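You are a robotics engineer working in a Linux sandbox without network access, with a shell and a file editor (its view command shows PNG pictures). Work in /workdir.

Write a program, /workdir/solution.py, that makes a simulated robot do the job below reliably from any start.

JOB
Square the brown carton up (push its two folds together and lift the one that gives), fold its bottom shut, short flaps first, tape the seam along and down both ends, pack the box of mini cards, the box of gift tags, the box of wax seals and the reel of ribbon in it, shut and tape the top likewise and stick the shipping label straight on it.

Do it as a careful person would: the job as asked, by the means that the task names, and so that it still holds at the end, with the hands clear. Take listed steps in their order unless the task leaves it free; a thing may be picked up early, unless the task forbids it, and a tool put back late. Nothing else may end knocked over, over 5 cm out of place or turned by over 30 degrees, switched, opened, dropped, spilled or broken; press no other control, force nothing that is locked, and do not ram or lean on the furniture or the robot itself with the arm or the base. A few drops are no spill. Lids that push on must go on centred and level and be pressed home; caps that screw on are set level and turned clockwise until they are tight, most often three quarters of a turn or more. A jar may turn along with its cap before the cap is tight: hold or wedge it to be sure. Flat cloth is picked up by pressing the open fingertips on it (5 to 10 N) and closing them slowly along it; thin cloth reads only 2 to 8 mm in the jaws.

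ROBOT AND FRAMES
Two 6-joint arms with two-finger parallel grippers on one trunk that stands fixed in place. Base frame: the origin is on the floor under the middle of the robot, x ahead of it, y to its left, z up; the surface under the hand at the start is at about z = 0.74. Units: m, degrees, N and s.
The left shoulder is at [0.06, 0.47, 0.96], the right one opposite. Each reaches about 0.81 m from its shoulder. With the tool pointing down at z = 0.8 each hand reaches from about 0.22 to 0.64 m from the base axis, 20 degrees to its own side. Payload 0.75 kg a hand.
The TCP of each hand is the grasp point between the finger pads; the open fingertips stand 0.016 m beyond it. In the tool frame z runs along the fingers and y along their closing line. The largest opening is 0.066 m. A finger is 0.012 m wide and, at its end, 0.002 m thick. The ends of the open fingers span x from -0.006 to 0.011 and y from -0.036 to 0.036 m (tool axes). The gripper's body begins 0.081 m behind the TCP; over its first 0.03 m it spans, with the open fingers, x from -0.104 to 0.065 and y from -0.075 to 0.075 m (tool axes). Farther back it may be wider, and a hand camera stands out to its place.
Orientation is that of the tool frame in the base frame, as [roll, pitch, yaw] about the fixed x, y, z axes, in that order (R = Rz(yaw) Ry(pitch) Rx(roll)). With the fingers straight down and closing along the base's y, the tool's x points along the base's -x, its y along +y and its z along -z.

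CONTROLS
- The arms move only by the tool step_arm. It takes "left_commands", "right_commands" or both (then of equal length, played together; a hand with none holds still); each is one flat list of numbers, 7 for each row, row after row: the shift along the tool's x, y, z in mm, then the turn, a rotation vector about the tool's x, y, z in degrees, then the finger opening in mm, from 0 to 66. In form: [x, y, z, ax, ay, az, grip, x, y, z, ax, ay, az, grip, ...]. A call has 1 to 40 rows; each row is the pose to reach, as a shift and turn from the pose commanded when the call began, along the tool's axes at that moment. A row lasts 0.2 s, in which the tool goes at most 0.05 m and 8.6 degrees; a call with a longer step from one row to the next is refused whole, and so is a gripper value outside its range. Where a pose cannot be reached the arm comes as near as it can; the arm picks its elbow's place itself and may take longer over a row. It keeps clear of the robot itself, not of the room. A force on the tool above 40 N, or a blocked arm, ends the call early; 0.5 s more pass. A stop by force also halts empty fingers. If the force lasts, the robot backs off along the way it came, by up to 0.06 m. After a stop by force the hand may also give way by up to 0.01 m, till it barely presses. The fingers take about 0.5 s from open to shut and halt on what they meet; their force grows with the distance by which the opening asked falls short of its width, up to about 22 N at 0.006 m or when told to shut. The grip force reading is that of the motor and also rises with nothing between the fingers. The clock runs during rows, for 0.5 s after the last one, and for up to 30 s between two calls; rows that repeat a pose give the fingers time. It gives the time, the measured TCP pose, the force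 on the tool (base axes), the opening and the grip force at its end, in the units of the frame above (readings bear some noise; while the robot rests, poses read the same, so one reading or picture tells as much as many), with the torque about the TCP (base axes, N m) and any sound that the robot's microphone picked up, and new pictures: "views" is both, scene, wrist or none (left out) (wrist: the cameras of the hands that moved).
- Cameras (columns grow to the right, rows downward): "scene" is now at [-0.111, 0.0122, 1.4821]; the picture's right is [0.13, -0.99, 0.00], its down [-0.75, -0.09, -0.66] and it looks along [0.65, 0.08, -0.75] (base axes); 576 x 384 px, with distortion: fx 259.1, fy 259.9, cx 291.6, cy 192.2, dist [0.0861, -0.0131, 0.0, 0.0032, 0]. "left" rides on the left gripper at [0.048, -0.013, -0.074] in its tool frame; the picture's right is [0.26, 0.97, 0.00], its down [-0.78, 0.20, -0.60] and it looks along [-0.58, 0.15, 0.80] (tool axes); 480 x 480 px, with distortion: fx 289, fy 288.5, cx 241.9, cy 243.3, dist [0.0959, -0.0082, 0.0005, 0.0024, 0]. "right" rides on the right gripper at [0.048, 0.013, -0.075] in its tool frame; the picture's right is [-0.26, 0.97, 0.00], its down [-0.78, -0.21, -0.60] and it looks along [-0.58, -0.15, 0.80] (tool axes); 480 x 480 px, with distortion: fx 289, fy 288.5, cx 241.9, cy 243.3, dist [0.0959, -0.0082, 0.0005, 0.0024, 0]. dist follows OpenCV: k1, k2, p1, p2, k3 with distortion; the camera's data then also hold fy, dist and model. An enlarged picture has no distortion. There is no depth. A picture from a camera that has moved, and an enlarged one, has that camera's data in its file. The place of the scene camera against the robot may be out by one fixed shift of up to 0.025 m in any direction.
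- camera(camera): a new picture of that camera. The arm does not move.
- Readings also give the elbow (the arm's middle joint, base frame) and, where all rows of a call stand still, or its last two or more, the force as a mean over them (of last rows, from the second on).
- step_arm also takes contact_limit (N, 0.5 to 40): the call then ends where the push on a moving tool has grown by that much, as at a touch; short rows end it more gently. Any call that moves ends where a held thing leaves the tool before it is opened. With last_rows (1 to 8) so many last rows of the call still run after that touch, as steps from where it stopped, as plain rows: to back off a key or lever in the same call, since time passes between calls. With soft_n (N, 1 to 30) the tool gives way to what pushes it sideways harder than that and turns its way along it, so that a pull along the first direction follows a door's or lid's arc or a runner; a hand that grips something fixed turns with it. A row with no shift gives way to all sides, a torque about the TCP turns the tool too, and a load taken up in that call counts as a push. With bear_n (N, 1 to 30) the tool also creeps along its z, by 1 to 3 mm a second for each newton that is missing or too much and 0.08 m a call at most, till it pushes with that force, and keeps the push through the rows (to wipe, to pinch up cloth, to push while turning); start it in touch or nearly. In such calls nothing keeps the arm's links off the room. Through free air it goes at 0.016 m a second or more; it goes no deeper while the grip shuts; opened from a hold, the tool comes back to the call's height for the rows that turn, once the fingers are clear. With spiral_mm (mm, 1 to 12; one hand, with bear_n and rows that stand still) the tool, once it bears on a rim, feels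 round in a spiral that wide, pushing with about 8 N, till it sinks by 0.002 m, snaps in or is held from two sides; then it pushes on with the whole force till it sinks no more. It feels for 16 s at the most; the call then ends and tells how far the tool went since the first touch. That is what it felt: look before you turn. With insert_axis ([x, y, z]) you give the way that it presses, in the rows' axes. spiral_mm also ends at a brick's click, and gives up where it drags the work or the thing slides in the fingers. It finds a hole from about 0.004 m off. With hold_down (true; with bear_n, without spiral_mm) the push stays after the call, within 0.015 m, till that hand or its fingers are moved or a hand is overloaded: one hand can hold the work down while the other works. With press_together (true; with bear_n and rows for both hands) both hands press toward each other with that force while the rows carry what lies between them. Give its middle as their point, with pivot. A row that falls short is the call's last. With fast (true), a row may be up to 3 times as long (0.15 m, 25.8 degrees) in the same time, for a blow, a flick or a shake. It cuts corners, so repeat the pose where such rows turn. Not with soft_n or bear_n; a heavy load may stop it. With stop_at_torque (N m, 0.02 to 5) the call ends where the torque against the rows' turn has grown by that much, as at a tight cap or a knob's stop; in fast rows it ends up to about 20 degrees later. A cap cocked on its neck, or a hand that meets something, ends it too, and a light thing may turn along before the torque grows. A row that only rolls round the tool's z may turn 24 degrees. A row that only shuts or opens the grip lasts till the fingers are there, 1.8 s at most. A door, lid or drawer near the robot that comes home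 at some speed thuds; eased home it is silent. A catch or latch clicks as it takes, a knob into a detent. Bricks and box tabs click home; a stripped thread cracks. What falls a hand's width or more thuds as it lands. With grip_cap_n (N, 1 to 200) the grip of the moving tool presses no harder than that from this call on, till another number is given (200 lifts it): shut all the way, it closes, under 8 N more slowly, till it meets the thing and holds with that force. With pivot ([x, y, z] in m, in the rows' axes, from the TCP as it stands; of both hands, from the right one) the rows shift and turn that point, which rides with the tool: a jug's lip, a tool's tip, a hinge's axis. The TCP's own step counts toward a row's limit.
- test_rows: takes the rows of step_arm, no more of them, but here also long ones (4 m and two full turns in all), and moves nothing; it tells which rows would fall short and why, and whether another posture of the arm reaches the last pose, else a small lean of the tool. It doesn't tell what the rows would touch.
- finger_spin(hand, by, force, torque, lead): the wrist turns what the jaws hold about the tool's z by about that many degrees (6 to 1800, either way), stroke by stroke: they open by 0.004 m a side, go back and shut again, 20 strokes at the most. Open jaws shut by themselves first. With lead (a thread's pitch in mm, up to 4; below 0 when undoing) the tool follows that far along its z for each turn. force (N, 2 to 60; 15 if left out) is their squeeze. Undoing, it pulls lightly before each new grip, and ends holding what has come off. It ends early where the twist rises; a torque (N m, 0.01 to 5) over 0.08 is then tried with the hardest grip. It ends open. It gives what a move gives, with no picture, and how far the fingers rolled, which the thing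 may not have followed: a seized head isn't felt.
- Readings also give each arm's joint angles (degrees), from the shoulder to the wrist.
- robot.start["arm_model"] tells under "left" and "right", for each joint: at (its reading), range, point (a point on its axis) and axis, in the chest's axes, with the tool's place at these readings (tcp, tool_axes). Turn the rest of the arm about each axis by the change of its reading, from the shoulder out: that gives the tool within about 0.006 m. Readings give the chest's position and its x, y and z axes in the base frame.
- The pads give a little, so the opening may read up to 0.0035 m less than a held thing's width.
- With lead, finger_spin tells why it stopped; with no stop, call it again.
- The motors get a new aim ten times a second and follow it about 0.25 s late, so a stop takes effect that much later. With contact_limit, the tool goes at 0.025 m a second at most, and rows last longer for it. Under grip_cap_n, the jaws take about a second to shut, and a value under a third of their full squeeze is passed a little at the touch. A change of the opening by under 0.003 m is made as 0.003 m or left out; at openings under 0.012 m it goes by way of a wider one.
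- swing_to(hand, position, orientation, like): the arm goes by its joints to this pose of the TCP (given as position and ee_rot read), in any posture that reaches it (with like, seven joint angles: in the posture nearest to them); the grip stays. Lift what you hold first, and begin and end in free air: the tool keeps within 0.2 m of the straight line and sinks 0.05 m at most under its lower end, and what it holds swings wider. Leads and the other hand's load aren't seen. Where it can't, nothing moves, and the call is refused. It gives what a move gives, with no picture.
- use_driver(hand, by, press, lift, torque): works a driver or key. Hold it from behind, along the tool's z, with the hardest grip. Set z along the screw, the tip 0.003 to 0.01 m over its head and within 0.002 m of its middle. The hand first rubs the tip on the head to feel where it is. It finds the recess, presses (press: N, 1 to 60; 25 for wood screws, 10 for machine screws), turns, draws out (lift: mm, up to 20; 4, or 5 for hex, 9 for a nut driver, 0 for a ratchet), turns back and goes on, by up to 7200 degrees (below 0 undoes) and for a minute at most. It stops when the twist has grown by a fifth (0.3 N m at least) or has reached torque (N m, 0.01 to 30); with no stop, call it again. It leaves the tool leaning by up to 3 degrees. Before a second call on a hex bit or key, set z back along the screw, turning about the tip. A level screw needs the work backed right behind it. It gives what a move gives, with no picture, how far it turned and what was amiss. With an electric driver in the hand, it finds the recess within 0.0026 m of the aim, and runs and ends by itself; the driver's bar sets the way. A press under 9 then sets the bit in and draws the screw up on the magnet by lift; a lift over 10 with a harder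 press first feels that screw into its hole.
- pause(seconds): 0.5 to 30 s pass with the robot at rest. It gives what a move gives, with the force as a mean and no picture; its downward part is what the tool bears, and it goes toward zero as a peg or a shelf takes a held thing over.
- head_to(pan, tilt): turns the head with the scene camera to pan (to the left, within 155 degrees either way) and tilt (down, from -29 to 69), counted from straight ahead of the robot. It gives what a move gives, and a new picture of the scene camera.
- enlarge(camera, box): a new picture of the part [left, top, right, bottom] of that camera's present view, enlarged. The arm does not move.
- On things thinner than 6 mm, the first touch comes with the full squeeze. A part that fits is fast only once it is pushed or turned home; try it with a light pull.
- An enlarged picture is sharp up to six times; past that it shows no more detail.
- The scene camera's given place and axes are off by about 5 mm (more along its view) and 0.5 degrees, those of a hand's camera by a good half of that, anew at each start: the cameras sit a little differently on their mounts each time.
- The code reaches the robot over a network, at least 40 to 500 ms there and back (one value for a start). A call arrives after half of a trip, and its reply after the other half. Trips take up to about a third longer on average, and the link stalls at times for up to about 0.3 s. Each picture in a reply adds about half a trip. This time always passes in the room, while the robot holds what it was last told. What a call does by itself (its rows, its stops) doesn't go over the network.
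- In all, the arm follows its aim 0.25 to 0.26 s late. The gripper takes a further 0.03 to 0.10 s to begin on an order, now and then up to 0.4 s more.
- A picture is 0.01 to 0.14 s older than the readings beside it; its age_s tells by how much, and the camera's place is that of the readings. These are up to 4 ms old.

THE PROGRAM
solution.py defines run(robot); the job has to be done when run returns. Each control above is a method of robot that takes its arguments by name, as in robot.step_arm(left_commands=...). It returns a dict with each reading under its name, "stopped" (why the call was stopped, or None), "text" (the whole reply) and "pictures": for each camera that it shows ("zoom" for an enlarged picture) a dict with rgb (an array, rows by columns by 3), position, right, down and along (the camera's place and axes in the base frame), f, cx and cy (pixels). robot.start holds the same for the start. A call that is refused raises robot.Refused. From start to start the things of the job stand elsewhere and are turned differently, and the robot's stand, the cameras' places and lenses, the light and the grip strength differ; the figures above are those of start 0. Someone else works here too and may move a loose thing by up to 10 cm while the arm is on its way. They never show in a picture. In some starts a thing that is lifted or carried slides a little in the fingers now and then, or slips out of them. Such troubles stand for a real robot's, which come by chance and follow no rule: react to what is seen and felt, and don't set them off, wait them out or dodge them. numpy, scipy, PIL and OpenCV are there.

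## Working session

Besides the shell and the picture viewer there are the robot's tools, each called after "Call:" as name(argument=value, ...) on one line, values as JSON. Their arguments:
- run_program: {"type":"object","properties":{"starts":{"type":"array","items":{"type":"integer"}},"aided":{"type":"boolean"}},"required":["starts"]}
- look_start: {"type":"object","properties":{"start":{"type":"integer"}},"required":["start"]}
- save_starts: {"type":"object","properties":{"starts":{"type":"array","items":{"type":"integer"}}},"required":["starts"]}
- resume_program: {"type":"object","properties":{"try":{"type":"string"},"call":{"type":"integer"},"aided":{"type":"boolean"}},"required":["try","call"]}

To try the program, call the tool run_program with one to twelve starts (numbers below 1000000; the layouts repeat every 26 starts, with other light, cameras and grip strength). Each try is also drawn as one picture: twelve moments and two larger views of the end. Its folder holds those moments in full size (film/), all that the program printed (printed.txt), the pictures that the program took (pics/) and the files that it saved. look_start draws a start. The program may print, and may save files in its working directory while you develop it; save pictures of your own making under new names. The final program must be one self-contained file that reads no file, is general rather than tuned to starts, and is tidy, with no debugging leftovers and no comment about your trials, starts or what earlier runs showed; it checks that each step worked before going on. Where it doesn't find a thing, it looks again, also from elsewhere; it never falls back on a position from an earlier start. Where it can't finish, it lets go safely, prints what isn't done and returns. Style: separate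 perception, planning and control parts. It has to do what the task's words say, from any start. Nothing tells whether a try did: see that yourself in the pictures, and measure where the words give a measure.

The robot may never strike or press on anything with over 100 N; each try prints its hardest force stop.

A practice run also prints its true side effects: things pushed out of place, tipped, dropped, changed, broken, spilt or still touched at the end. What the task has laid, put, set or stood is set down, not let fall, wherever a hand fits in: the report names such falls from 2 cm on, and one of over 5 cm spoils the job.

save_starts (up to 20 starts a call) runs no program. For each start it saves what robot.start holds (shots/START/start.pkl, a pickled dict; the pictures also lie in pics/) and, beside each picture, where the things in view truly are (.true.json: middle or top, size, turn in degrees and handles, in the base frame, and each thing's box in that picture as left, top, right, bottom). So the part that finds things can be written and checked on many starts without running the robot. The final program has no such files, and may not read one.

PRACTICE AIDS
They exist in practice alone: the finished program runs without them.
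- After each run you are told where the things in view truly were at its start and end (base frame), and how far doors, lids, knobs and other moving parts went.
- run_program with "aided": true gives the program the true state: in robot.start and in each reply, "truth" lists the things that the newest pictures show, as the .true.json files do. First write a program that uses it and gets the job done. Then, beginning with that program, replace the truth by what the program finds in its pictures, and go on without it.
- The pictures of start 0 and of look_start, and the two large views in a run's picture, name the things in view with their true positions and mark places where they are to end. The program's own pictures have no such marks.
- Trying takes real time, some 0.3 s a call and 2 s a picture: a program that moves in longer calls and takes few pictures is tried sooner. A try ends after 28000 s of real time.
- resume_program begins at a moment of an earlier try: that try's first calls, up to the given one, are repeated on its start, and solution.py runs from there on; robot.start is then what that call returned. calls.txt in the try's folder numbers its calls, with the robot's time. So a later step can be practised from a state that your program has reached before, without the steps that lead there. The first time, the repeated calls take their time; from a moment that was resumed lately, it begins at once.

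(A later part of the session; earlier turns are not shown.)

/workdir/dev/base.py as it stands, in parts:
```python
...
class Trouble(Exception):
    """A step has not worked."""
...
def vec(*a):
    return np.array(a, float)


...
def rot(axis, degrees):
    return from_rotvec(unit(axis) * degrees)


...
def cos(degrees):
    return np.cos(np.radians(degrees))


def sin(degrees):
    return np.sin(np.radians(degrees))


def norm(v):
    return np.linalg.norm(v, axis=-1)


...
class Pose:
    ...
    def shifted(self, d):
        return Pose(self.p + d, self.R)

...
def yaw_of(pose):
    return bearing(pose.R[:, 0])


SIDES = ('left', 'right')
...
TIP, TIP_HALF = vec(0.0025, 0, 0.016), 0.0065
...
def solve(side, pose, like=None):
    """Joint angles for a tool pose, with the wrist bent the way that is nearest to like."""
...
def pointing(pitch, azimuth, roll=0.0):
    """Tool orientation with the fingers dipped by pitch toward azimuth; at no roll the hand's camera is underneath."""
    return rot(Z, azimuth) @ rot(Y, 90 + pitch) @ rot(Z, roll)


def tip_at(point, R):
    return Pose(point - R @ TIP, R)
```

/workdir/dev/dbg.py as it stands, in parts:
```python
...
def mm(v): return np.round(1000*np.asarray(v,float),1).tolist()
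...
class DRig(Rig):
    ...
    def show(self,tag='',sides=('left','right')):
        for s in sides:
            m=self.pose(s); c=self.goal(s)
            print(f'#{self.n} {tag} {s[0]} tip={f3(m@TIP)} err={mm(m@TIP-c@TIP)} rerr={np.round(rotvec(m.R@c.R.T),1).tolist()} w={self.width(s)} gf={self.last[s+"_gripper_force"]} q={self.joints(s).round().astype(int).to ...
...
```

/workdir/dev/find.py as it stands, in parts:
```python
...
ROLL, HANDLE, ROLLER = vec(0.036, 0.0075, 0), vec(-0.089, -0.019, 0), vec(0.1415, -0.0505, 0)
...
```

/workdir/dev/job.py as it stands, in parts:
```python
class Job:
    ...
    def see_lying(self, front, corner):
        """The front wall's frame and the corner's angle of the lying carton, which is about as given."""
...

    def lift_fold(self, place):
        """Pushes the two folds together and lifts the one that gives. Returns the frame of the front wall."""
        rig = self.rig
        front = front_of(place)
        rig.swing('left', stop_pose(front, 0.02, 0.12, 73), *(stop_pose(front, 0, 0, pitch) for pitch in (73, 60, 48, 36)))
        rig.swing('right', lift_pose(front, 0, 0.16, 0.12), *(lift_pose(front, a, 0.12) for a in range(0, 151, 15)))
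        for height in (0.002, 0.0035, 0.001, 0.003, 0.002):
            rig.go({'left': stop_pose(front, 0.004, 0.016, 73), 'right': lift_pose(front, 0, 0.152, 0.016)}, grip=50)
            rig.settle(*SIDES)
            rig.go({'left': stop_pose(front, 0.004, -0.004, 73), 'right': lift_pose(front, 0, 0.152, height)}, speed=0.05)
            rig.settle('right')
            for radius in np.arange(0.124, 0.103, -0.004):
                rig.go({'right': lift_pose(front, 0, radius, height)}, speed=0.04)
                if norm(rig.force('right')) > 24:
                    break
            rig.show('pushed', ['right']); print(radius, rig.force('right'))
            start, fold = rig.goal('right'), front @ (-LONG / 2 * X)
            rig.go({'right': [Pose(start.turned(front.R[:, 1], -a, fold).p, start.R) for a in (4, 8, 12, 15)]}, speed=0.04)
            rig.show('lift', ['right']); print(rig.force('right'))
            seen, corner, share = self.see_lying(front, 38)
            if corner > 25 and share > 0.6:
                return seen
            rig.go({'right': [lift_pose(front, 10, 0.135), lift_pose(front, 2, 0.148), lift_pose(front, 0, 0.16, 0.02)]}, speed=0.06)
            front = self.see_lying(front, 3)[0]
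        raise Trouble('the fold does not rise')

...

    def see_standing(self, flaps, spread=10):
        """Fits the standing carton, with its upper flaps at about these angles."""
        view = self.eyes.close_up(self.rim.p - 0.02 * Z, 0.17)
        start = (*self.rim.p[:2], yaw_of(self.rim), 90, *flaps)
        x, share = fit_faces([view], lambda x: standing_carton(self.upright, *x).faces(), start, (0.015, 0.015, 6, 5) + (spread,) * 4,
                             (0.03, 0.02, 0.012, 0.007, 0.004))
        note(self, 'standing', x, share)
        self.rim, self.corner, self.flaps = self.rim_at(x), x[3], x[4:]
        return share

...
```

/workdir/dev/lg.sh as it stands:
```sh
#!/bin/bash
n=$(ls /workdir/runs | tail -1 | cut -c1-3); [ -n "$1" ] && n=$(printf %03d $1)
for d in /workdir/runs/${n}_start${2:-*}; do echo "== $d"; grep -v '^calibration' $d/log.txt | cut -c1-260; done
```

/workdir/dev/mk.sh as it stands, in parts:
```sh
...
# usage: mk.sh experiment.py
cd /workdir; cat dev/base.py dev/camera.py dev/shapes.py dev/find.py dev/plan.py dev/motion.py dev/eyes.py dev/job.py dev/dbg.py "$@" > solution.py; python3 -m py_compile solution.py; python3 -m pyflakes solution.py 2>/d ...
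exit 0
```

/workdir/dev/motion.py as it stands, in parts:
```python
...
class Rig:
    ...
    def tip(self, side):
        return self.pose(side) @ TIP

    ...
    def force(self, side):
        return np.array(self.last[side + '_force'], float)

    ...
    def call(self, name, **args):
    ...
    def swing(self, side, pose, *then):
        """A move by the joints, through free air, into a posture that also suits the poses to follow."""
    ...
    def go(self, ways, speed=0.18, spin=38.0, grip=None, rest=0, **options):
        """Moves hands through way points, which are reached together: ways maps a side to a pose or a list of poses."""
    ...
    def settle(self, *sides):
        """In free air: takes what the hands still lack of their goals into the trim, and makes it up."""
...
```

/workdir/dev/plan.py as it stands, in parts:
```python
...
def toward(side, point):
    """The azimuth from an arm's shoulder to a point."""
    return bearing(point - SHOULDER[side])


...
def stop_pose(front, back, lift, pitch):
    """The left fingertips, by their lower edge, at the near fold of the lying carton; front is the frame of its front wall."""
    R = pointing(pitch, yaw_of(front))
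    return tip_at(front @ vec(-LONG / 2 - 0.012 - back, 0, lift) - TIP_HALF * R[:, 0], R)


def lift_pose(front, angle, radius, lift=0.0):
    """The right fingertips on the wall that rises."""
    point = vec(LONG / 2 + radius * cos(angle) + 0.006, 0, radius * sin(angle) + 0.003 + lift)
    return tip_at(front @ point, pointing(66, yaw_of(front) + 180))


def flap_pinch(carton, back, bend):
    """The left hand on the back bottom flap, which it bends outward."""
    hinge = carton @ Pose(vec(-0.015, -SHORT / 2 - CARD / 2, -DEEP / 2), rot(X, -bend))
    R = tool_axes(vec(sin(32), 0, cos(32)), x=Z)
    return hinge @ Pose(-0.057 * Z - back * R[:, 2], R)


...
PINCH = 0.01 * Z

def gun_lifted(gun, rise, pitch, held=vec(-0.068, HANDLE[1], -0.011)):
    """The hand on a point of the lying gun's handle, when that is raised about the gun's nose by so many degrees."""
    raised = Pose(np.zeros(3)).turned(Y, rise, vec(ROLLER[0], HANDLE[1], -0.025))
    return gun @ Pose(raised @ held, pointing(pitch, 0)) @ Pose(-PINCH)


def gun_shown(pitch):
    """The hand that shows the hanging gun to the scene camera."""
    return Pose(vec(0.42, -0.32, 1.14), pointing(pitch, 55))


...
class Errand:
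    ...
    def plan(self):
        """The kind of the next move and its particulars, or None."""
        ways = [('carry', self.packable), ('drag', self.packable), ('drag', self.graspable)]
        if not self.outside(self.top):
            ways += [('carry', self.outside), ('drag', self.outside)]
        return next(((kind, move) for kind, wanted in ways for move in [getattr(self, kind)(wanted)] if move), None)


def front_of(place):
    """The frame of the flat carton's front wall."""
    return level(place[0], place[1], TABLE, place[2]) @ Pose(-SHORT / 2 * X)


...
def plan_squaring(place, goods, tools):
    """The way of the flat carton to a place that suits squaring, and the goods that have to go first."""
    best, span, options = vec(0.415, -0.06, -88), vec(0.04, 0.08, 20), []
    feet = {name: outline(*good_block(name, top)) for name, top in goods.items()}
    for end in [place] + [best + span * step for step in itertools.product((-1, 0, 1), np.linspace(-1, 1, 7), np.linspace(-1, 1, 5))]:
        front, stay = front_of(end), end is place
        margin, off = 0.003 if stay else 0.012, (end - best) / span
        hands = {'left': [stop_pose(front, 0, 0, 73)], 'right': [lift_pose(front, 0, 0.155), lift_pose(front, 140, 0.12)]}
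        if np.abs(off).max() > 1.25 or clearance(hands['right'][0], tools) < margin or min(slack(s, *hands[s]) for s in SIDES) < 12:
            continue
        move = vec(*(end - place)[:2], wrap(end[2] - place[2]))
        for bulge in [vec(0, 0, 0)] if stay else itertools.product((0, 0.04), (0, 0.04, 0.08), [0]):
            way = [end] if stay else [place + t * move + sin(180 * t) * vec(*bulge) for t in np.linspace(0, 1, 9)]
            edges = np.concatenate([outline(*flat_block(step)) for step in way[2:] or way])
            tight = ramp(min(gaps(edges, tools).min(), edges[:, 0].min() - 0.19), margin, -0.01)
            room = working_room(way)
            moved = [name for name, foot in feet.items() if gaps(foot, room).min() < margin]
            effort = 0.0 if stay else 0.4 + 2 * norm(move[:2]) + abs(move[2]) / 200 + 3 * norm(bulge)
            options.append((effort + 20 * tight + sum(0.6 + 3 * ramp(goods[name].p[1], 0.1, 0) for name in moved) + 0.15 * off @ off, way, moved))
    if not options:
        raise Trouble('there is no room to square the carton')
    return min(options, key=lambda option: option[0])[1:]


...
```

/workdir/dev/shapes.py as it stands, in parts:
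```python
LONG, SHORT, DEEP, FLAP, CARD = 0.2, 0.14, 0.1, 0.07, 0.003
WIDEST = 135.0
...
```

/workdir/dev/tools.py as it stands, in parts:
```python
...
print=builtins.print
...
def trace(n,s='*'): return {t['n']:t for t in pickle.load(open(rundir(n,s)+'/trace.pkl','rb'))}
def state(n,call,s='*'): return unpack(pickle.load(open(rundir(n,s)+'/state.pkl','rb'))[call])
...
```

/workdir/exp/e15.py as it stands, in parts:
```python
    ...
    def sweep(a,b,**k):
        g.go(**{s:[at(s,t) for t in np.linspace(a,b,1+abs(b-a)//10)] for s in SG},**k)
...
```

Call:
run_program(starts=[9,3,1], aided=true)

```text
start 9: the program ran to its end; ended at 205 s after 149 calls; force stops 1, the hardest at 40 N; side effects: none; picture: runs/085_start9/film.png
truly, at the start (base frame, m): brown carton middle [0.472, 0.007, 0.741], turned -80.0 degrees; box of mini cards middle [0.378, 0.234, 0.757], turned -88.0 degrees; brown carton inside top [0.428, 0.0, 0.813], turned -80.0 degrees; box of gift tags middle [0.469, 0.345, 0.754], turned -128.0 degrees; box of wax seals middle [0.37, 0.419, 0.755], turned 40.0 degrees; reel of ribbon middle [0.664, 0.202, 0.754], turned 37.0 degrees; shipping label middle [0.69, -0.204, 0.815], turned -83.0 degrees; brown carton left wall middle [0.466, 0.037, 0.747], turned to 2.0 degrees (shut 90.0, open 0.0); brown carton left bottom flap middle [0.386, 0.023, 0.747], turned to 0.0 degrees (shut 90.0, open 0.0); brown carton front bottom flap middle [0.388, -0.008, 0.741], turned to 0.0 degrees (shut 90.0, open 0.0); brown carton left top flap middle [0.547, 0.051, 0.747], turned to 0.0 degrees (shut 90.0, open 0.0); brown carton back bottom flap middle [0.412, -0.145, 0.75], turned to 0.0 degrees (shut 90.0, open 0.0);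 brown carton front top flap middle [0.556, 0.022, 0.741], turned to 0.0 degrees (shut 90.0, open 0.0); brown carton back wall middle [0.496, -0.131, 0.75], turned to 178.0 degrees (shut 90.0, open 0.0); pack of tissue paper middle [0.585, 0.5, 0.748], turned 2.0 degrees; brown carton back top flap middle [0.58, -0.116, 0.75], turned to 0.0 degrees (shut 90.0, open 0.0)
truly, at the end (base frame, m): brown carton middle [0.421, -0.018, 0.741], turned -103.0 degrees; box of mini cards middle [0.378, 0.234, 0.757], turned -88.0 degrees; brown carton inside top [0.378, -0.009, 0.813], turned -103.0 degrees; box of gift tags middle [0.469, 0.345, 0.754], turned -128.0 degrees; box of wax seals middle [0.37, 0.419, 0.755], turned 40.0 degrees; reel of ribbon middle [0.664, 0.202, 0.754], turned 37.0 degrees; shipping label middle [0.69, -0.204, 0.815], turned -83.0 degrees; brown carton left wall middle [0.428, 0.011, 0.752], turned to 5.7 degrees (shut 90.0, open 0.0); brown carton right wall middle [0.384, -0.184, 0.748], turned to 5.7 degrees (shut 90.0, open 0.0); brown carton left top flap middle [0.508, -0.006, 0.752], turned to 0.0 degrees (shut 90.0, open 0.0); brown carton right top flap middle [0.464, -0.202, 0.748], turned to -0.0 degrees (shut 90.0, open 0.0); brown carton left bottom flap middle [0.348, 0.029, 0.752], turned to 0.0 degrees (shut 90.0, open 0.0); brown carton back wall middle [0.391, -0.154, 0.759], turned to 174.3 degrees (shut 90.0, open 0.0); brown carton right bottom flap middle [0.304, -0.166, 0.748], turned to -0.0 degrees (shut 90.0, open 0.0); brown carton front top flap middle [0.504, -0.037, 0.742], turned to 0.1 degrees (shut 90.0, open 0.0); brown carton back top flap middle [0.474, -0.173, 0.759], turned to 0.0 degrees (shut 90.0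, open 0.0)
truly, parts that move: brown carton left wall turns from 90 (shut) to 0 (open) degrees: 2 at the start, 2 to 20.8 on the way, 5.7 at the end; brown carton left bottom flap turns from 90 (shut) to 0 (open) degrees: 0 at the start, 0 to 0 on the way, 0 at the end; brown carton front bottom flap turns from 90 (shut) to 0 (open) degrees: 0 at the start, 0 to 0.2 on the way, 0.2 at the end; brown carton left top flap turns from 90 (shut) to 0 (open) degrees: 0 at the start, 0 to 0 on the way, 0 at the end; brown carton back bottom flap turns from 90 (shut) to 0 (open) degrees: 0 at the start, 0 to 0 on the way, 0 at the end; brown carton front top flap turns from 90 (shut) to 0 (open) degrees: 0 at the start, 0 to 0.1 on the way, 0.1 at the end; brown carton back wall turns from 90 (shut) to 0 (open) degrees: 178 at the start, 159.2 to 178 on the way, 174.3 at the end; brown carton back top flap turns from 90 (shut) to 0 (open) degrees: 0 at the start, 0 to 0 on the way, 0 at the end

start 3: the program ran to its end; ended at 394 s after 236 calls; force stops 0; side effects: none; picture: runs/085_start3/film.png
truly, at the start (base frame, m): brown carton middle [0.387, -0.062, 0.741], turned -58.0 degrees; box of mini cards middle [0.629, -0.114, 0.757], turned -97.0 degrees; brown carton inside top [0.349, -0.086, 0.813], turned -58.0 degrees; box of gift tags middle [0.316, 0.132, 0.754], turned -93.0 degrees; box of wax seals middle [0.459, 0.201, 0.755], turned -14.0 degrees; reel of ribbon middle [0.507, 0.106, 0.754], turned 3.0 degrees; shipping label middle [0.685, -0.349, 0.815], turned -103.0 degrees; brown carton back bottom flap middle [0.389, -0.226, 0.75], turned to 0.0 degrees (shut 90.0, open 0.0); brown carton back wall middle [0.462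, -0.18, 0.75], turned to 178.0 degrees (shut 90.0, open 0.0); brown carton front bottom flap middle [0.315, -0.108, 0.741], turned to 0.0 degrees (shut 90.0, open 0.0); brown carton left top flap middle [0.44, 0.007, 0.747], turned to 0.0 degrees (shut 90.0, open 0.0); brown carton left wall middle [0.371, -0.037, 0.747], turned to 2.0 degrees (shut 90.0, open 0.0); brown carton left bottom flap middle [0.302, -0.08, 0.747], turned to 0.0 degrees (shut 90.0, open 0.0); brown carton front top flap middle [0.459, -0.016, 0.741], turned to 0.0 degrees (shut 90.0, open 0.0); brown carton back top flap middle [0.534, -0.135, 0.75], turned to 0.0 degrees (shut 90.0, open 0.0); pack of tissue paper middle [0.535, 0.35, 0.748], turned 2.0 degrees
truly, at the end (base frame, m): brown carton middle [0.405, -0.057, 0.741], turned -75.0 degrees; box of mini cards middle [0.613, -0.05, 0.757], turned -97.0 degrees; brown carton inside top [0.362, -0.068, 0.813], turned -75.0 degrees; box of gift tags middle [0.31, 0.404, 0.754], turned 1.0 degrees; box of wax seals middle [0.459, 0.201, 0.755], turned -14.0 degrees; reel of ribbon middle [0.289, 0.311, 0.754], turned -90.0 degrees; shipping label middle [0.685, -0.349, 0.815], turned -103.0 degrees; brown carton left wall middle [0.397, -0.027, 0.756], turned to 8.9 degrees (shut 90.0, open 0.0); brown carton right wall middle [0.449, -0.221, 0.752], turned to 8.9 degrees (shut 90.0, open 0.0); brown carton left bottom flap middle [0.318, -0.048, 0.756], turned to 0.0 degrees (shut 90.0, open 0.0); brown carton left top flap middle [0.477, -0.005, 0.756], turned to 0.0 degrees (shut 90.0, open 0.0); brown carton right top flap middle [0.528, -0.199, 0.752], turned to -0.0 degrees (shut 90.0, open 0.0); brown carton back wall middle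 [0.441, -0.19, 0.766], turned to 171.1 degrees (shut 90.0, open 0.0); brown carton right bottom flap middle [0.37, -0.242, 0.752], turned to -0.0 degrees (shut 90.0, open 0.0); brown carton front bottom flap middle [0.323, -0.079, 0.742], turned to 0.4 degrees (shut 90.0, open 0.0); brown carton front top flap middle [0.488, -0.035, 0.742], turned to 0.4 degrees (shut 90.0, open 0.0)
truly, parts that move: brown carton back bottom flap turns from 90 (shut) to 0 (open) degrees: 0 at the start, 0 to 0 on the way, 0 at the end; brown carton back wall turns from 90 (shut) to 0 (open) degrees: 178 at the start, 156.1 to 178 on the way, 171.1 at the end; brown carton front bottom flap turns from 90 (shut) to 0 (open) degrees: 0 at the start, 0 to 0.4 on the way, 0.4 at the end; brown carton left top flap turns from 90 (shut) to 0 (open) degrees: 0 at the start, 0 to 0 on the way, 0 at the end; brown carton left wall turns from 90 (shut) to 0 (open) degrees: 2 at the start, 2 to 23.9 on the way, 8.9 at the end; brown carton left bottom flap turns from 90 (shut) to 0 (open) degrees: 0 at the start, 0 to 0 on the way, 0 at the end; brown carton front top flap turns from 90 (shut) to 0 (open) degrees: 0 at the start, 0 to 0.4 on the way, 0.4 at the end; brown carton back top flap turns from 90 (shut) to 0 (open) degrees: 0 at the start, 0 to 0 on the way, 0 at the end

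start 1: the program ran to its end; ended at 328 s after 142 calls; force stops 1, the hardest at 40 N; side effects: none; picture: runs/085_start1/film.png
truly, at the start (base frame, m): brown carton middle [0.387, -0.173, 0.741], turned -99.0 degrees; box of mini cards middle [0.333, 0.106, 0.757], turned -104.0 degrees; brown carton inside top [0.343, -0.166, 0.813], turned -99.0 degrees; box of gift tags middle [0.486, 0.183, 0.754], turned 73.0 degrees; box of wax seals middle [0.543, 0.057, 0.755], turned 40.0 degrees; reel of ribbon middle [0.389, 0.003, 0.754], turned 98.0 degrees; shipping label middle [0.75, -0.328, 0.815], turned -80.0 degrees; brown carton back wall middle [0.365, -0.311, 0.75], turned to 178.0 degrees (shut 90.0, open 0.0); brown carton left wall middle [0.391, -0.143, 0.747], turned to 2.0 degrees (shut 90.0, open 0.0); brown carton left bottom flap middle [0.31, -0.131, 0.747], turned to 0.0 degrees (shut 90.0, open 0.0); brown carton front bottom flap middle [0.302, -0.16, 0.741], turned to 0.0 degrees (shut 90.0, open 0.0); brown carton back bottom flap middle [0.281, -0.298, 0.75], turned to 0.0 degrees (shut 90.0, open 0.0); brown carton left top flap middle [0.472, -0.156, 0.747], turned to 0.0 degrees (shut 90.0, open 0.0); brown carton front top flap middle [0.471, -0.186, 0.741], turned to 0.0 degrees (shut 90.0, open 0.0); brown carton back top flap middle [0.45, -0.324, 0.75], turned to 0.0 degrees (shut 90.0, open 0.0); blue tape gun middle [0.433, -0.503, 0.769], turned 9.0 degrees
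truly, at the end (base frame, m): brown carton middle [0.414, -0.074, 0.741], turned -87.0 degrees; box of mini cards middle [0.314, 0.393, 0.757], turned -1.0 degrees; brown carton inside top [0.37, -0.076, 0.813], turned -87.0 degrees; box of gift tags middle [0.486, 0.183, 0.754], turned 73.0 degrees; box of wax seals middle [0.57, 0.149, 0.755], turned 40.0 degrees; reel of ribbon middle [0.283, 0.299, 0.754], turned -172.0 degrees; shipping label middle [0.75, -0.328, 0.815], turned -80.0 degrees; brown carton left wall middle [0.413, -0.044, 0.747], turned to 2.0 degrees (shut 90.0, open 0.0); brown carton right wall middle [0.423, -0.244, 0.744], turned to 2.0 degrees (shut 90.0, open 0.0); brown carton left top flap middle [0.495, -0.04, 0.747], turned to 0.0 degrees (shut 90.0, open 0.0); brown carton right top flap middle [0.505, -0.24, 0.744], turned to 0.1 degrees (shut 90.0, open 0.0); brown carton back wall middle [0.421, -0.214, 0.75], turned to 178.0 degrees (shut 90.0, open 0.0); brown carton left bottom flap middle [0.331, -0.048, 0.747], turned to 0.0 degrees (shut 90.0, open 0.0); brown carton right bottom flap middle [0.341, -0.248, 0.744], turned to 0.1 degrees (shut 90.0, open 0.0); brown carton back top flap middle [0.507, -0.21, 0.75], turned to 0.0 degrees (shut 90.0, open 0.0); brown carton front top flap middle [0.5, -0.07, 0.742], turned to 0.1 degrees (shut 90.0, open 0.0)
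truly, parts that move: brown carton back wall turns from 90 (shut) to 0 (open) degrees: 178 at the start, 178 to 178 on the way, 178 at the end; brown carton left wall turns from 90 (shut) to 0 (open) degrees: 2 at the start, 2 to 2 on the way, 2 at the end; brown carton left bottom flap turns from 90 (shut) to 0 (open) degrees: 0 at the start, 0 to 0 on the way, 0 at the end; brown carton front bottom flap turns from 90 (shut) to 0 (open) degrees: 0 at the start, 0 to 0 on the way, 0 at the end; brown carton back bottom flap turns from 90 (shut) to 0 (open) degrees: 0 at the start, 0 to 0 on the way, 0 at the end; brown carton left top flap turns from 90 (shut) to 0 (open) degrees: 0 at the start, 0 to 0 on the way, 0 at the end; brown carton front top flap turns from 90 (shut) to 0 (open) degrees: 0 at the start, 0 to 0.1 on the way, 0.1 at the end; brown carton back top flap turns from 90 (shut) to 0 (open) degrees: 0 at the start, 0 to 0 on the way, 0 at the end
```

```bash
cd /workdir && dev/lg.sh | cut -c1-170
```

```text
== /workdir/runs/085_start1
  #20 swing_to REFUSED the robot refused a move (it found no way there; nothing moved)
gun 0.93 [0.4337, -0.5051] 10.0
label 0.71 [0.7525, -0.3295] 10.0
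#64 goods [(0.93, [0.3306, 0.1066], 76), (0.9, [0.4853, 0.1866], 73), (0.81, [0.5419, 0.0592], 40), (0.87, [0.3879, 0.0032], 0)]
#64 flat [0.3748, -0.2435, -98.3704] -> [0.415, -0.14, -88.0] ['box of mini cards', 'box of wax seals', 'reel of ribbon']
#64 carry box of mini cards left [0.3123, 0.39, 0.7721]
#69 hand box of mini cards left (180, 2, 0) 0.94 [-1.4, -1.4, 0.0] 1.0
   width 0.0542
#86 goods [(0.89, [0.3106, 0.3972], -1), (0.89, [0.4853, 0.1866], 73), (0.81, [0.5419, 0.0592], 40), (0.87, [0.3879, 0.0032], 0)]
#86 flat [0.3748, -0.2435, -98.3658] -> [0.415, -0.14, -88.0] ['box of wax seals', 'reel of ribbon']
#86 drag box of wax seals left [0.5688, 0.1549, 0.7883]
#92 dragged l tip=[0.5733, 0.1443, 0.775] err=[1.1, -7.7, 11.3] rerr=[-1.1, -0.6, -0.3] w=0.0 gf=26.0 q=[32, 47, 74, 5, 33, -19]
#98 goods [(0.89, [0.3106, 0.3972], -1), (0.9, [0.4853, 0.1866], 73), (0.81, [0.5692, 0.1519], 40), (0.87, [0.3879, 0.0032], 0)]
#98 flat [0.3748, -0.2435, -98.3714] -> [0.415, -0.14, -88.0] ['reel of ribbon']
#98 carry reel of ribbon left [0.2814, 0.3008, 0.7662]
#104 hand reel of ribbon left (300, 8, 0) 0.52 [-2.1, -2.1, 0.0] 0.0
   width 0.0521
#120 goods [(0.89, [0.3106, 0.3972], -1), (0.9, [0.4853, 0.1866], 73), (0.81, [0.5692, 0.1519], 40), (0.86, [0.2792, 0.3026], 0)]
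#120 flat [0.3748, -0.2435, -98.3727] -> [0.415, -0.14, -88.0] []
#127 dragged l tip=[0.4057, -0.0493, 0.759] err=[-2.5, -4.5, 12.4] rerr=[-1.0, -0.1, -0.5] w=0.0 gf=25.8 q=[56, 47, 84, 31, 9, -43]
#127 dragged r tip=[0.4364, -0.2389, 0.7523] err=[6.9, -1.6, 7.0] rerr=[0.5, -1.1, -0.2] w=0.0 gf=25.5 q=[34, 27, 120, 144, -9, -132]
#134 goods [(0.89, [0.3106, 0.3972], -1), (0.9, [0.4853, 0.1866], 73), (0.81, [0.5692, 0.1519], 40), (0.86, [0.2792, 0.3026], 0)]
#134 flat [0.4163, -0.1439, -86.673] -> [0.4163, -0.1439, -86.673] []
ready at 134
  #142 step_arm stopped=stopped in row 2 (left hand): the force on the tool passed its limit at 40 N (the readings []
^^^^^^^^^^^^^^^^^^^^^^^^^^^^^
  File "solution.py", line 1088, in go
    self.play({s: [(w[i].toward(w[i + 1], t), self.grip[s] if grip is None else grip) for i, t in stops]
    ~~~~~~~~~^^^^^^^^^^^^^^^^^^^^^^^^^^^^^^^^^^^^^^^^^^^^^^^^^^^^^^^^^^^^^^^^^^^^^^^^^^^^^^^^^^^^^^^^^^^
               for s, w in ways.items()}, **options)
               ^^^^^^^^^^^^^^^^^^^^^^^^^^^^^^^^^^^^^
  File "solution.py", line 1677, in play
    return super().play(tracks,**o)
           ~~~~~~~~~~~~^^^^^^^^^^^^
  File "solution.py", line 1075, in play
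    self.check(reply, tracks)
    ~~~~~~~~~~^^^^^^^^^^^^^^^
  File "solution.py", line 1053, in check
    raise (Slipped if 'left the tool' in why else Stopped)('an arm was stopped: ' + why.split(';')[0])
<run_path>.Stopped: an arm was stopped: stopped in row 2 (left hand): the force on the tool passed its limit at 40 N (the readings are from after the stop)

wall 464 s, sim 328.0 calls 142
== /workdir/runs/085_start3
gun 0.94 [0.5152, -0.5175] -0.3
label 0.77 [0.6891, -0.3529] -14.0
#66 goods [(0.93, [0.6326, -0.1148], 82), (0.88, [0.3199, 0.1339], 86), (0.82, [0.4626, 0.2026], -14), (0.88, [0.5112, 0.1072], 0)]
#66 flat [0.4264, -0.1216, -58.0694] -> [0.415, -0.0867, -78.0] ['box of mini cards', 'box of gift tags', 'reel of ribbon']
#66 carry box of gift tags left [0.3123, 0.405, 0.7661]
#72 hand box of gift tags left (180, 2, 0) 0.88 [-1.4, -1.4, 0.0] 0.0
   width 0.0445
#90 goods [(0.93, [0.6326, -0.1148], 83), (0.86, [0.3146, 0.4066], 1), (0.82, [0.4626, 0.2026], -14), (0.88, [0.5112, 0.1072], 0)]
#90 flat [0.4264, -0.1216, -58.0769] -> [0.415, -0.0867, -78.0] ['box of mini cards', 'reel of ribbon']
#90 carry reel of ribbon left [0.2942, 0.3136, 0.7662]
#95 hand reel of ribbon left (330, 8, 0) 0.89 [-2.1, -0.1, 0.0] 0.0
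   width 0.0527
#115 goods [(0.92, [0.6326, -0.1148], 82), (0.85, [0.3146, 0.4066], 1), (0.82, [0.4626, 0.2026], -14), (0.88, [0.2932, 0.3146], 0)]
#115 flat [0.4264, -0.1217, -58.089] -> [0.415, -0.0867, -78.0] ['box of mini cards']
#115 drag box of mini cards right [0.6116, -0.049, 0.792]
#121 dragged r tip=[0.6223, -0.0447, 0.7778] err=[3.6, -0.1, 8.6] rerr=[0.6, -0.9, 0.2] w=0.0 gf=16.1 q=[40, 60, 53, -12, 26, 11]
#127 goods [(0.92, [0.6173, -0.0508], 83), (0.85, [0.3146, 0.4066], 1), (0.82, [0.4626, 0.2026], -14), (0.88, [0.2932, 0.3146], 0)]
#127 flat [0.4264, -0.1216, -58.0544] -> [0.415, -0.0867, -78.0] []
#134 dragged l tip=[0.4358, 0.004, 0.753] err=[0.0, -3.0, 7.7] rerr=[-0.7, -0.2, -0.1] w=0.0 gf=15.1 q=[50, 47, 77, 4, 31, -5]
#134 dragged r tip=[0.4105, -0.1838, 0.754] err=[7.9, -1.9, 8.7] rerr=[0.6, -1.0, -0.4] w=0.0 gf=15.8 q=[42, 28, 118, -27, 8, 30]
#141 goods [(0.92, [0.6173, -0.0508], 83), (0.85, [0.3146, 0.4066], 1), (0.82, [0.4626, 0.2026], -14), (0.88, [0.2932, 0.3146], 0)]
#141 flat [0.4209, -0.0939, -74.8371] -> [0.4209, -0.0939, -74.8371] []
ready at 141
#149 L73 R66: z 1.5 0.4 | 6:349/7 10:349/8 14:348/10 18:345/11
#154 lying [0.4053, -0.0305] [-74.8, 18.3] 0.79 TRUE 0.402 -0.031 -74.3 18.4
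#156 lying [0.4047, -0.0303] [-74.7, 4.3] 0.85 TRUE 0.402 -0.031 -74.3 3.8
#161 L73 R55: z 1.3 0.9 | 6:346/3 10:346/7 14:345/8 18:342/9
#166 lying [0.4057, -0.0321] [-74.6, 19.9] 0.8 TRUE 0.402 -0.033 -74.3 20.0
#168 lying [0.4048, -0.0324] [-74.8, 5.0] 0.85 TRUE 0.402 -0.033 -74.3 4.6
#172 L66 R55: z 1.4 0.6 | 6:345/6 10:344/8 14:342/9 18:342/12 22:342/14 26:341/17 30:341/18
#180 lying [0.4097, -0.0337] [-74.8, 19.7] 0.8 TRUE 0.406 -0.034 -74.8 20.7
#182 lying [0.4072, -0.0348] [-75.4, 7.4] 0.94 TRUE 0.405 -0.036 -75.0 7.0
#185 L60 R55: z 1.6 0.6 | 6:343/3 10:342/6 14:339/7 18:338/8
#190 lying [0.4089, -0.0372] [-75.3, 22.5] 0.9 TRUE 0.406 -0.038 -75.0 22.7
#192 lying [0.408, -0.0373] [-75.5, 7.7] 0.95 TRUE 0.405 -0.038 -75.5 7.4
#196 L79 R55: z 1.5 1.0 | 6:342/4 10:341/5 14:340/6 18:337/7
#201 lying [0.4093, -0.0406] [-75.6, 23.0] 0.8 TRUE 0.405 -0.041 -75.5 23.5
#203 lying [0.4079, -0.0415] [-75.7, 8.4] 0.76 TRUE 0.405 -0.042 -75.5 8.0
#208 L70 R48: z 1.5 0.7 | 6:342/3 10:341/6 14:338/7 18:335/8
#213 lying [0.4091, -0.0462] [-75.2, 23.6] 0.82 TRUE 0.405 -0.046 -75.0 23.6
#215 lying [0.4079, -0.0463] [-75.2, 8.6] 0.9 TRUE 0.405 -0.047 -75.0 8.3
#219 L70 R60: z 1.4 0.5 | 6:343/2 10:342/6 14:340/7 18:338/8
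#224 lying [0.4093, -0.0507] [-75.0, 23.1] 0.79 TRUE 0.406 -0.051 -74.8 23.5
#226 lying [0.4076, -0.0511] [-75.3, 9.0] 0.83 TRUE 0.405 -0.052 -75.0 8.6
#229 L70 R55: z 1.6 1.0 | 6:342/3 10:341/4 14:339/7 18:336/7
#234 lying [0.4095, -0.0556] [-75.3, 23.4] 0.8 TRUE 0.405 -0.056 -75.0 23.9
#236 lying [0.4079, -0.0561] [-75.3, 9.2] 0.82 TRUE 0.405 -0.057 -75.0 8.9
wall 648 s, sim 393.8 calls 236
== /workdir/runs/085_start9
gun 0.93 [0.486, -0.3599] 6.3
label 0.84 [0.6866, -0.2075] 7.0
#66 goods [(0.93, [0.3719, 0.2332], -88), (0.91, [0.4639, 0.3459], 52), (0.82, [0.3639, 0.4206], 40), (0.81, [0.6599, 0.2019], 0)]
#66 flat [0.4785, -0.0638, -79.7188] -> [0.375, -0.0867, -108.0] []
#73 dragged l tip=[0.4102, 0.0045, 0.7524] err=[6.8, -1.4, 7.2] rerr=[-0.2, -0.9, 0.5] w=0.0 gf=16.6 q=[55, 45, 83, -9, 26, 12]
#73 dragged r tip=[0.3624, -0.1816, 0.7545] err=[7.0, -1.4, 9.2] rerr=[0.7, -1.5, -0.7] w=0.0 gf=14.1 q=[45, 24, 126, -53, 5, 70]
#80 goods [(0.93, [0.3719, 0.2332], -88), (0.91, [0.4639, 0.3459], 52), (0.82, [0.3639, 0.4206], 40), (0.81, [0.6599, 0.2019], 0)]
#80 flat [0.3986, -0.0884, -102.0136] -> [0.3986, -0.0884, -102.0136] []
ready at 80
#88 L73 R66: z 1.2 -0.4 | 6:350/4 10:349/13 14:348/16 18:345/20
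#93 lying [0.4165, -0.0184] [-102.2, 16.5] 0.79 TRUE 0.422 -0.015 -102.7 17.3
#95 lying [0.4164, -0.0187] [-102.1, 2.2] 0.81 TRUE 0.423 -0.016 -102.1 2.1
#99 L73 R55: z 1.1 -0.3 | 6:349/3 10:346/12 14:344/18
#103 lying [0.4185, -0.0179] [-102.3, 17.4] 0.82 TRUE 0.424 -0.015 -102.7 18.2
#105 lying [0.4183, -0.0186] [-102.2, 1.8] 0.82 TRUE 0.424 -0.015 -102.7 2.2
#109 L66 R55: z 1.2 -0.1 | 6:348/3 10:347/11 14:345/14 18:345/16 22:345/19 26:345/25 30:345/30
#117 lying [0.424, -0.0103] [-102.1, 15.4] 0.87 TRUE 0.429 -0.007 -102.1 16.5
#119 lying [0.4182, -0.0185] [-101.5, 3.7] 0.84 TRUE 0.424 -0.015 -102.1 3.9
#123 L60 R55: z 1.2 -0.3 | 6:346/2 10:345/12 14:342/13
#127 lying [0.42, -0.0185] [-101.6, 19.1] 0.92 TRUE 0.425 -0.015 -102.1 20.8
#129 lying [0.4175, -0.0192] [-102.0, 3.6] 0.83 TRUE 0.424 -0.016 -102.7 3.8
#134 L79 R55: z 1.1 -0.0 | 6:346/3 10:345/11 14:343/16 18:343/21 22:344/26 26:343/27 30:344/30
#142 lying [0.425, -0.0104] [-102.1, 17.4] 0.82 TRUE 0.43 -0.007 -102.7 18.1
#144 lying [0.415, -0.0215] [-102.4, 5.8] 0.76 TRUE 0.421 -0.018 -102.7 5.7
  #149 step_arm stopped=stopped in row 2 (right hand): the force on the tool passed its limit at 40 N (the reading []
^^^^^^^^^^^^^^^^^^^^^^^^^^^^
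  File "solution.py", line 1088, in go
    self.play({s: [(w[i].toward(w[i + 1], t), self.grip[s] if grip is None else grip) for i, t in stops]
    ~~~~~~~~~^^^^^^^^^^^^^^^^^^^^^^^^^^^^^^^^^^^^^^^^^^^^^^^^^^^^^^^^^^^^^^^^^^^^^^^^^^^^^^^^^^^^^^^^^^^
               for s, w in ways.items()}, **options)
               ^^^^^^^^^^^^^^^^^^^^^^^^^^^^^^^^^^^^^
  File "solution.py", line 1677, in play
    return super().play(tracks,**o)
           ~~~~~~~~~~~~^^^^^^^^^^^^
  File "solution.py", line 1075, in play
    self.check(reply, tracks)
    ~~~~~~~~~~^^^^^^^^^^^^^^^
  File "solution.py", line 1053, in check
    raise (Slipped if 'left the tool' in why else Stopped)('an arm was stopped: ' + why.split(';')[0])
<run_path>.Stopped: an arm was stopped: stopped in row 2 (right hand): the force on the tool passed its limit at 40 N (the readings are from after the stop)

wall 331 s, sim 205.3 calls 149
```

```bash
cd /workdir
python3 - <<'E'
s=open('dev/plan.py').read()
old=s[s.index("def lift_pose"):s.index("def flap_pinch")]
new='''def fold_pose(front, rise, push, lift=0.0):
    """The right fingertips, by their upper edge, on the far fold of the flat carton, which is raised about its near fold."""
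    R = pointing(66, yaw_of(front) + 180)
    edge = -LONG / 2 * X + rot(Y, -rise) @ vec(LONG + SHORT + 0.002 - push, 0, 0.008 + lift)
    return tip_at(front @ edge + TIP_HALF * R[:, 0], R)


def lift_pose(front, angle, push=0.0):
    """The right fingertips on the wall that rises, a little below its fold."""
    wall = vec(cos(angle), 0, sin(angle))
    point = vec(LONG / 2 + 0.006 - push, 0, CARD) + SHORT * wall - 0.02 * (Z if angle < 90 else wall)
    return tip_at(front @ np.maximum(point, (-1, 0, 0.008)), pointing(66, yaw_of(front) + 180))


'''
s=s.replace(old,new)
s=s.replace("'right': [lift_pose(front, 0, 0.155), lift_pose(front, 140, 0.12)]}","'right': [fold_pose(front, 0, -0.015), lift_pose(front, 140)]}")
open('dev/plan.py','w').write(s)
s=open('dev/job.py').read()
old=s[s.index("    def lift_fold"):s.index("    def see_standing")]
new='''    def span(self):
        return norm(self.rig.tip('right') - self.rig.tip('left'))

    def lift_fold(self, front, lift):
        """Pushes the two folds together and lifts the one that gives, so that the carton is left gaping."""
        rig = self.rig
        rig.go({'left': stop_pose(front, 0.004, 0.016, 73), 'right': fold_pose(front, 0, -0.012, 0.012)}, grip=50)
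        rig.settle(*SIDES)
        rig.go({'left': stop_pose(front, 0.004, -0.004, 73), 'right': fold_pose(front, 0, -0.012, lift)}, speed=0.05)
        rig.settle('right')
        rig.go({'right': fold_pose(front, 0, 0.017, lift + 0.001)}, speed=0.04)
        rig.show('pushed', ['right'])
        rig.go({'right': fold_pose(front, 7, 0.018, lift)}, speed=0.04)
        flat = self.span()
        for push in (0.024, 0.03, 0.035, 0.04):
            rig.go({'right': fold_pose(front, 7, push, lift)}, speed=0.04)
            print('   ', push, mm(self.span() - flat), rig.force('right'))
            if self.span() < flat - 0.004 or norm(rig.force('right')) > 27:
                break
        rig.go({'right': [fold_pose(front, 13, 0.032), fold_pose(front, 19, 0.04)]}, speed=0.05, rest=10)
        rig.go({'right': [fold_pose(front, 8, 0.01), fold_pose(front, 4, -0.02)]}, speed=0.08)
        rig.go({'left': stop_pose(front, 0.008, 0.016, 73)})

    def bend_creases(self, front, corner):
        """Swings the walls past square, and holds them there for so long that they stay square."""
        rig = self.rig
        rig.go({'left': stop_pose(front, 0.006, 0.016, 36), 'right': lift_pose(front, corner, -0.02)})
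        rig.settle(*SIDES)
        rig.go({'left': stop_pose(front, -0.003, 0.002, 36)}, speed=0.05)
        rig.go({'right': [lift_pose(front, a, np.interp(a, (40, 80), (0.012, 0))) for a in np.linspace(corner, 120, 12)]}, speed=0.08)
        rig.go({'left': [stop_pose(front, 0.05, 0.03, 36), stop_pose(front, 0.11, 0.15, 36)]})
        front, angle = self.see_lying(front, 122)[0], 136.0
        for _ in range(3):
            rig.go({'right': lift_pose(front, angle)}, speed=0.05)
            front, corner, _ = self.see_lying(front, 132)
            if corner > WIDEST - 1:
                break
            angle += 1 + WIDEST - corner
        rig.call('pause', seconds=5)
        rig.go({'right': [lift_pose(front, a) for a in np.linspace(angle, 80, 6)] + [lift_pose(front, 70, -0.08)]}, speed=0.12)
        return self.see_lying(front, 89)[:2]

    def square(self, place):
        rig, front, corner = self.rig, front_of(place), 2
        rig.swing('left', stop_pose(front, 0.02, 0.12, 73), *(stop_pose(front, 0, 0, pitch) for pitch in (73, 60, 48, 36)))
        rig.swing('right', fold_pose(front, 0, -0.02, 0.12), *(lift_pose(front, a) for a in range(0, 151, 15)))
        for lift in (0, -0.0015, 0.0015, -0.001, 0.001, 0):
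            if corner < 8:
                self.lift_fold(front, lift + SHORT * sin(corner - 2))
                front, corner, _ = self.see_lying(front, 12)
            if corner >= 8:
                front, corner = self.bend_creases(front, corner)
            if corner > 87.5:
                return front, corner
        raise Trouble('the carton could not be squared')

'''
s=s.replace(old,new)
open('dev/job.py','w').write(s)
s=open('dev/plan.py').read()
s=s.replace("held=vec(-0.068, HANDLE[1], -0.011)","held=vec(-0.076, HANDLE[1], -0.005)")
open('dev/plan.py','w').write(s)
E
python3 - <<'E'
exec(open('/workdir/dev/tools.py').read())
T=trace(84,9); print(T[214]['reply']['text'][-700:]); 
for k in (212,213,214): print(T[k]['reply'].get('right_joint angles'))
st=state(84,213,9); J=st['job']; angle=50.86
way = [gun_lifted(J['gun_home'], rise, np.interp(rise, (0, 70), (78, 70 - angle)), J['grip'] @ PINCH) for rise in range(70, -1, -5)]
q=None
for P in [gun_shown(48).toward(way[0].shifted(0.1*Z),t) for t in np.linspace(0,1,6)]+way[::2]:
    q=solve('right',P,q); print(q.round(),P.p.round(3))
E
```

```text
251]
right_position: [0.5514, -0.3782, 1.0952]
right_ee_rot: [161.1, 67.3, 170.0]
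right_force: [-4.2, -1.2, -2.9]
right_ft_torque: [-0.04, -0.09, 0.01]
right_grip_width: 0.0218
right_gripper_force: 21.1
right_joint angles: [10.7, -5.6, 0.0, 114.3, -5.8, 2.7, 13.5]
right_elbow: [0.0888, -0.464, 1.2639]
right hand out of reach, approached as far as the arm can: row 12 (row 12: the arm can't take that pose from this posture; short by 0.012 m and 3.0 degrees)
right joints allow a turn about the tool's z of: [170.0, -230.0]
chest position: [0.0001, 0.0001, 0.96]
chest axes: [[1.0, 0.0, -0.0001], [0.0, 1.0, 0.0], [0.0001, 0.0, 1.0]]
head pan, tilt: [-0.1, 48.0]
stops so far: 1, the hardest at 40 N
[5.3, -12.7, 0.0, 96.6, 38.7, 67.8, -51.5]
None
[10.7, -5.6, 0.0, 114.3, -5.8, 2.7, 13.5]
[  8. -14.  99.  32.  66. -53.] [ 0.42 -0.32  1.14]
[  8. -14. 105.  33.  53. -50.] [ 0.448 -0.33   1.128]
[  8. -14. 110.  33.  38. -46.] [ 0.476 -0.34   1.116]
[ 10. -12. 113.  32.  23. -41.] [ 0.504 -0.35   1.104]
[ 12.  -8. 115.  21.   8. -24.] [ 0.532 -0.36   1.093]
[ 14.  -3. 116.  65.  -8. -62.] [ 0.56  -0.371  1.081]
[ 14.   8. 125.  18. -24. -14.] [ 0.56  -0.371  0.981]
[ 15.   2. 129.  30. -15. -25.] [ 0.521 -0.375  0.968]
[ 16.  -2. 133.  59.  -9. -53.] [ 0.485 -0.379  0.949]
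[  16.   -4.  136.  112.   -8. -105.] [ 0.454 -0.382  0.923]
[  16.   -3.  138.  144.  -10. -137.] [ 0.428 -0.385  0.892]
[  16.    1.  138.  159.  -13. -151.] [ 0.408 -0.387  0.857]
[  16.    8.  136.  168.  -16. -160.] [ 0.395 -0.389  0.818]
[  15.   17.  133.  175.  -19. -166.] [ 0.388 -0.389  0.777]
```

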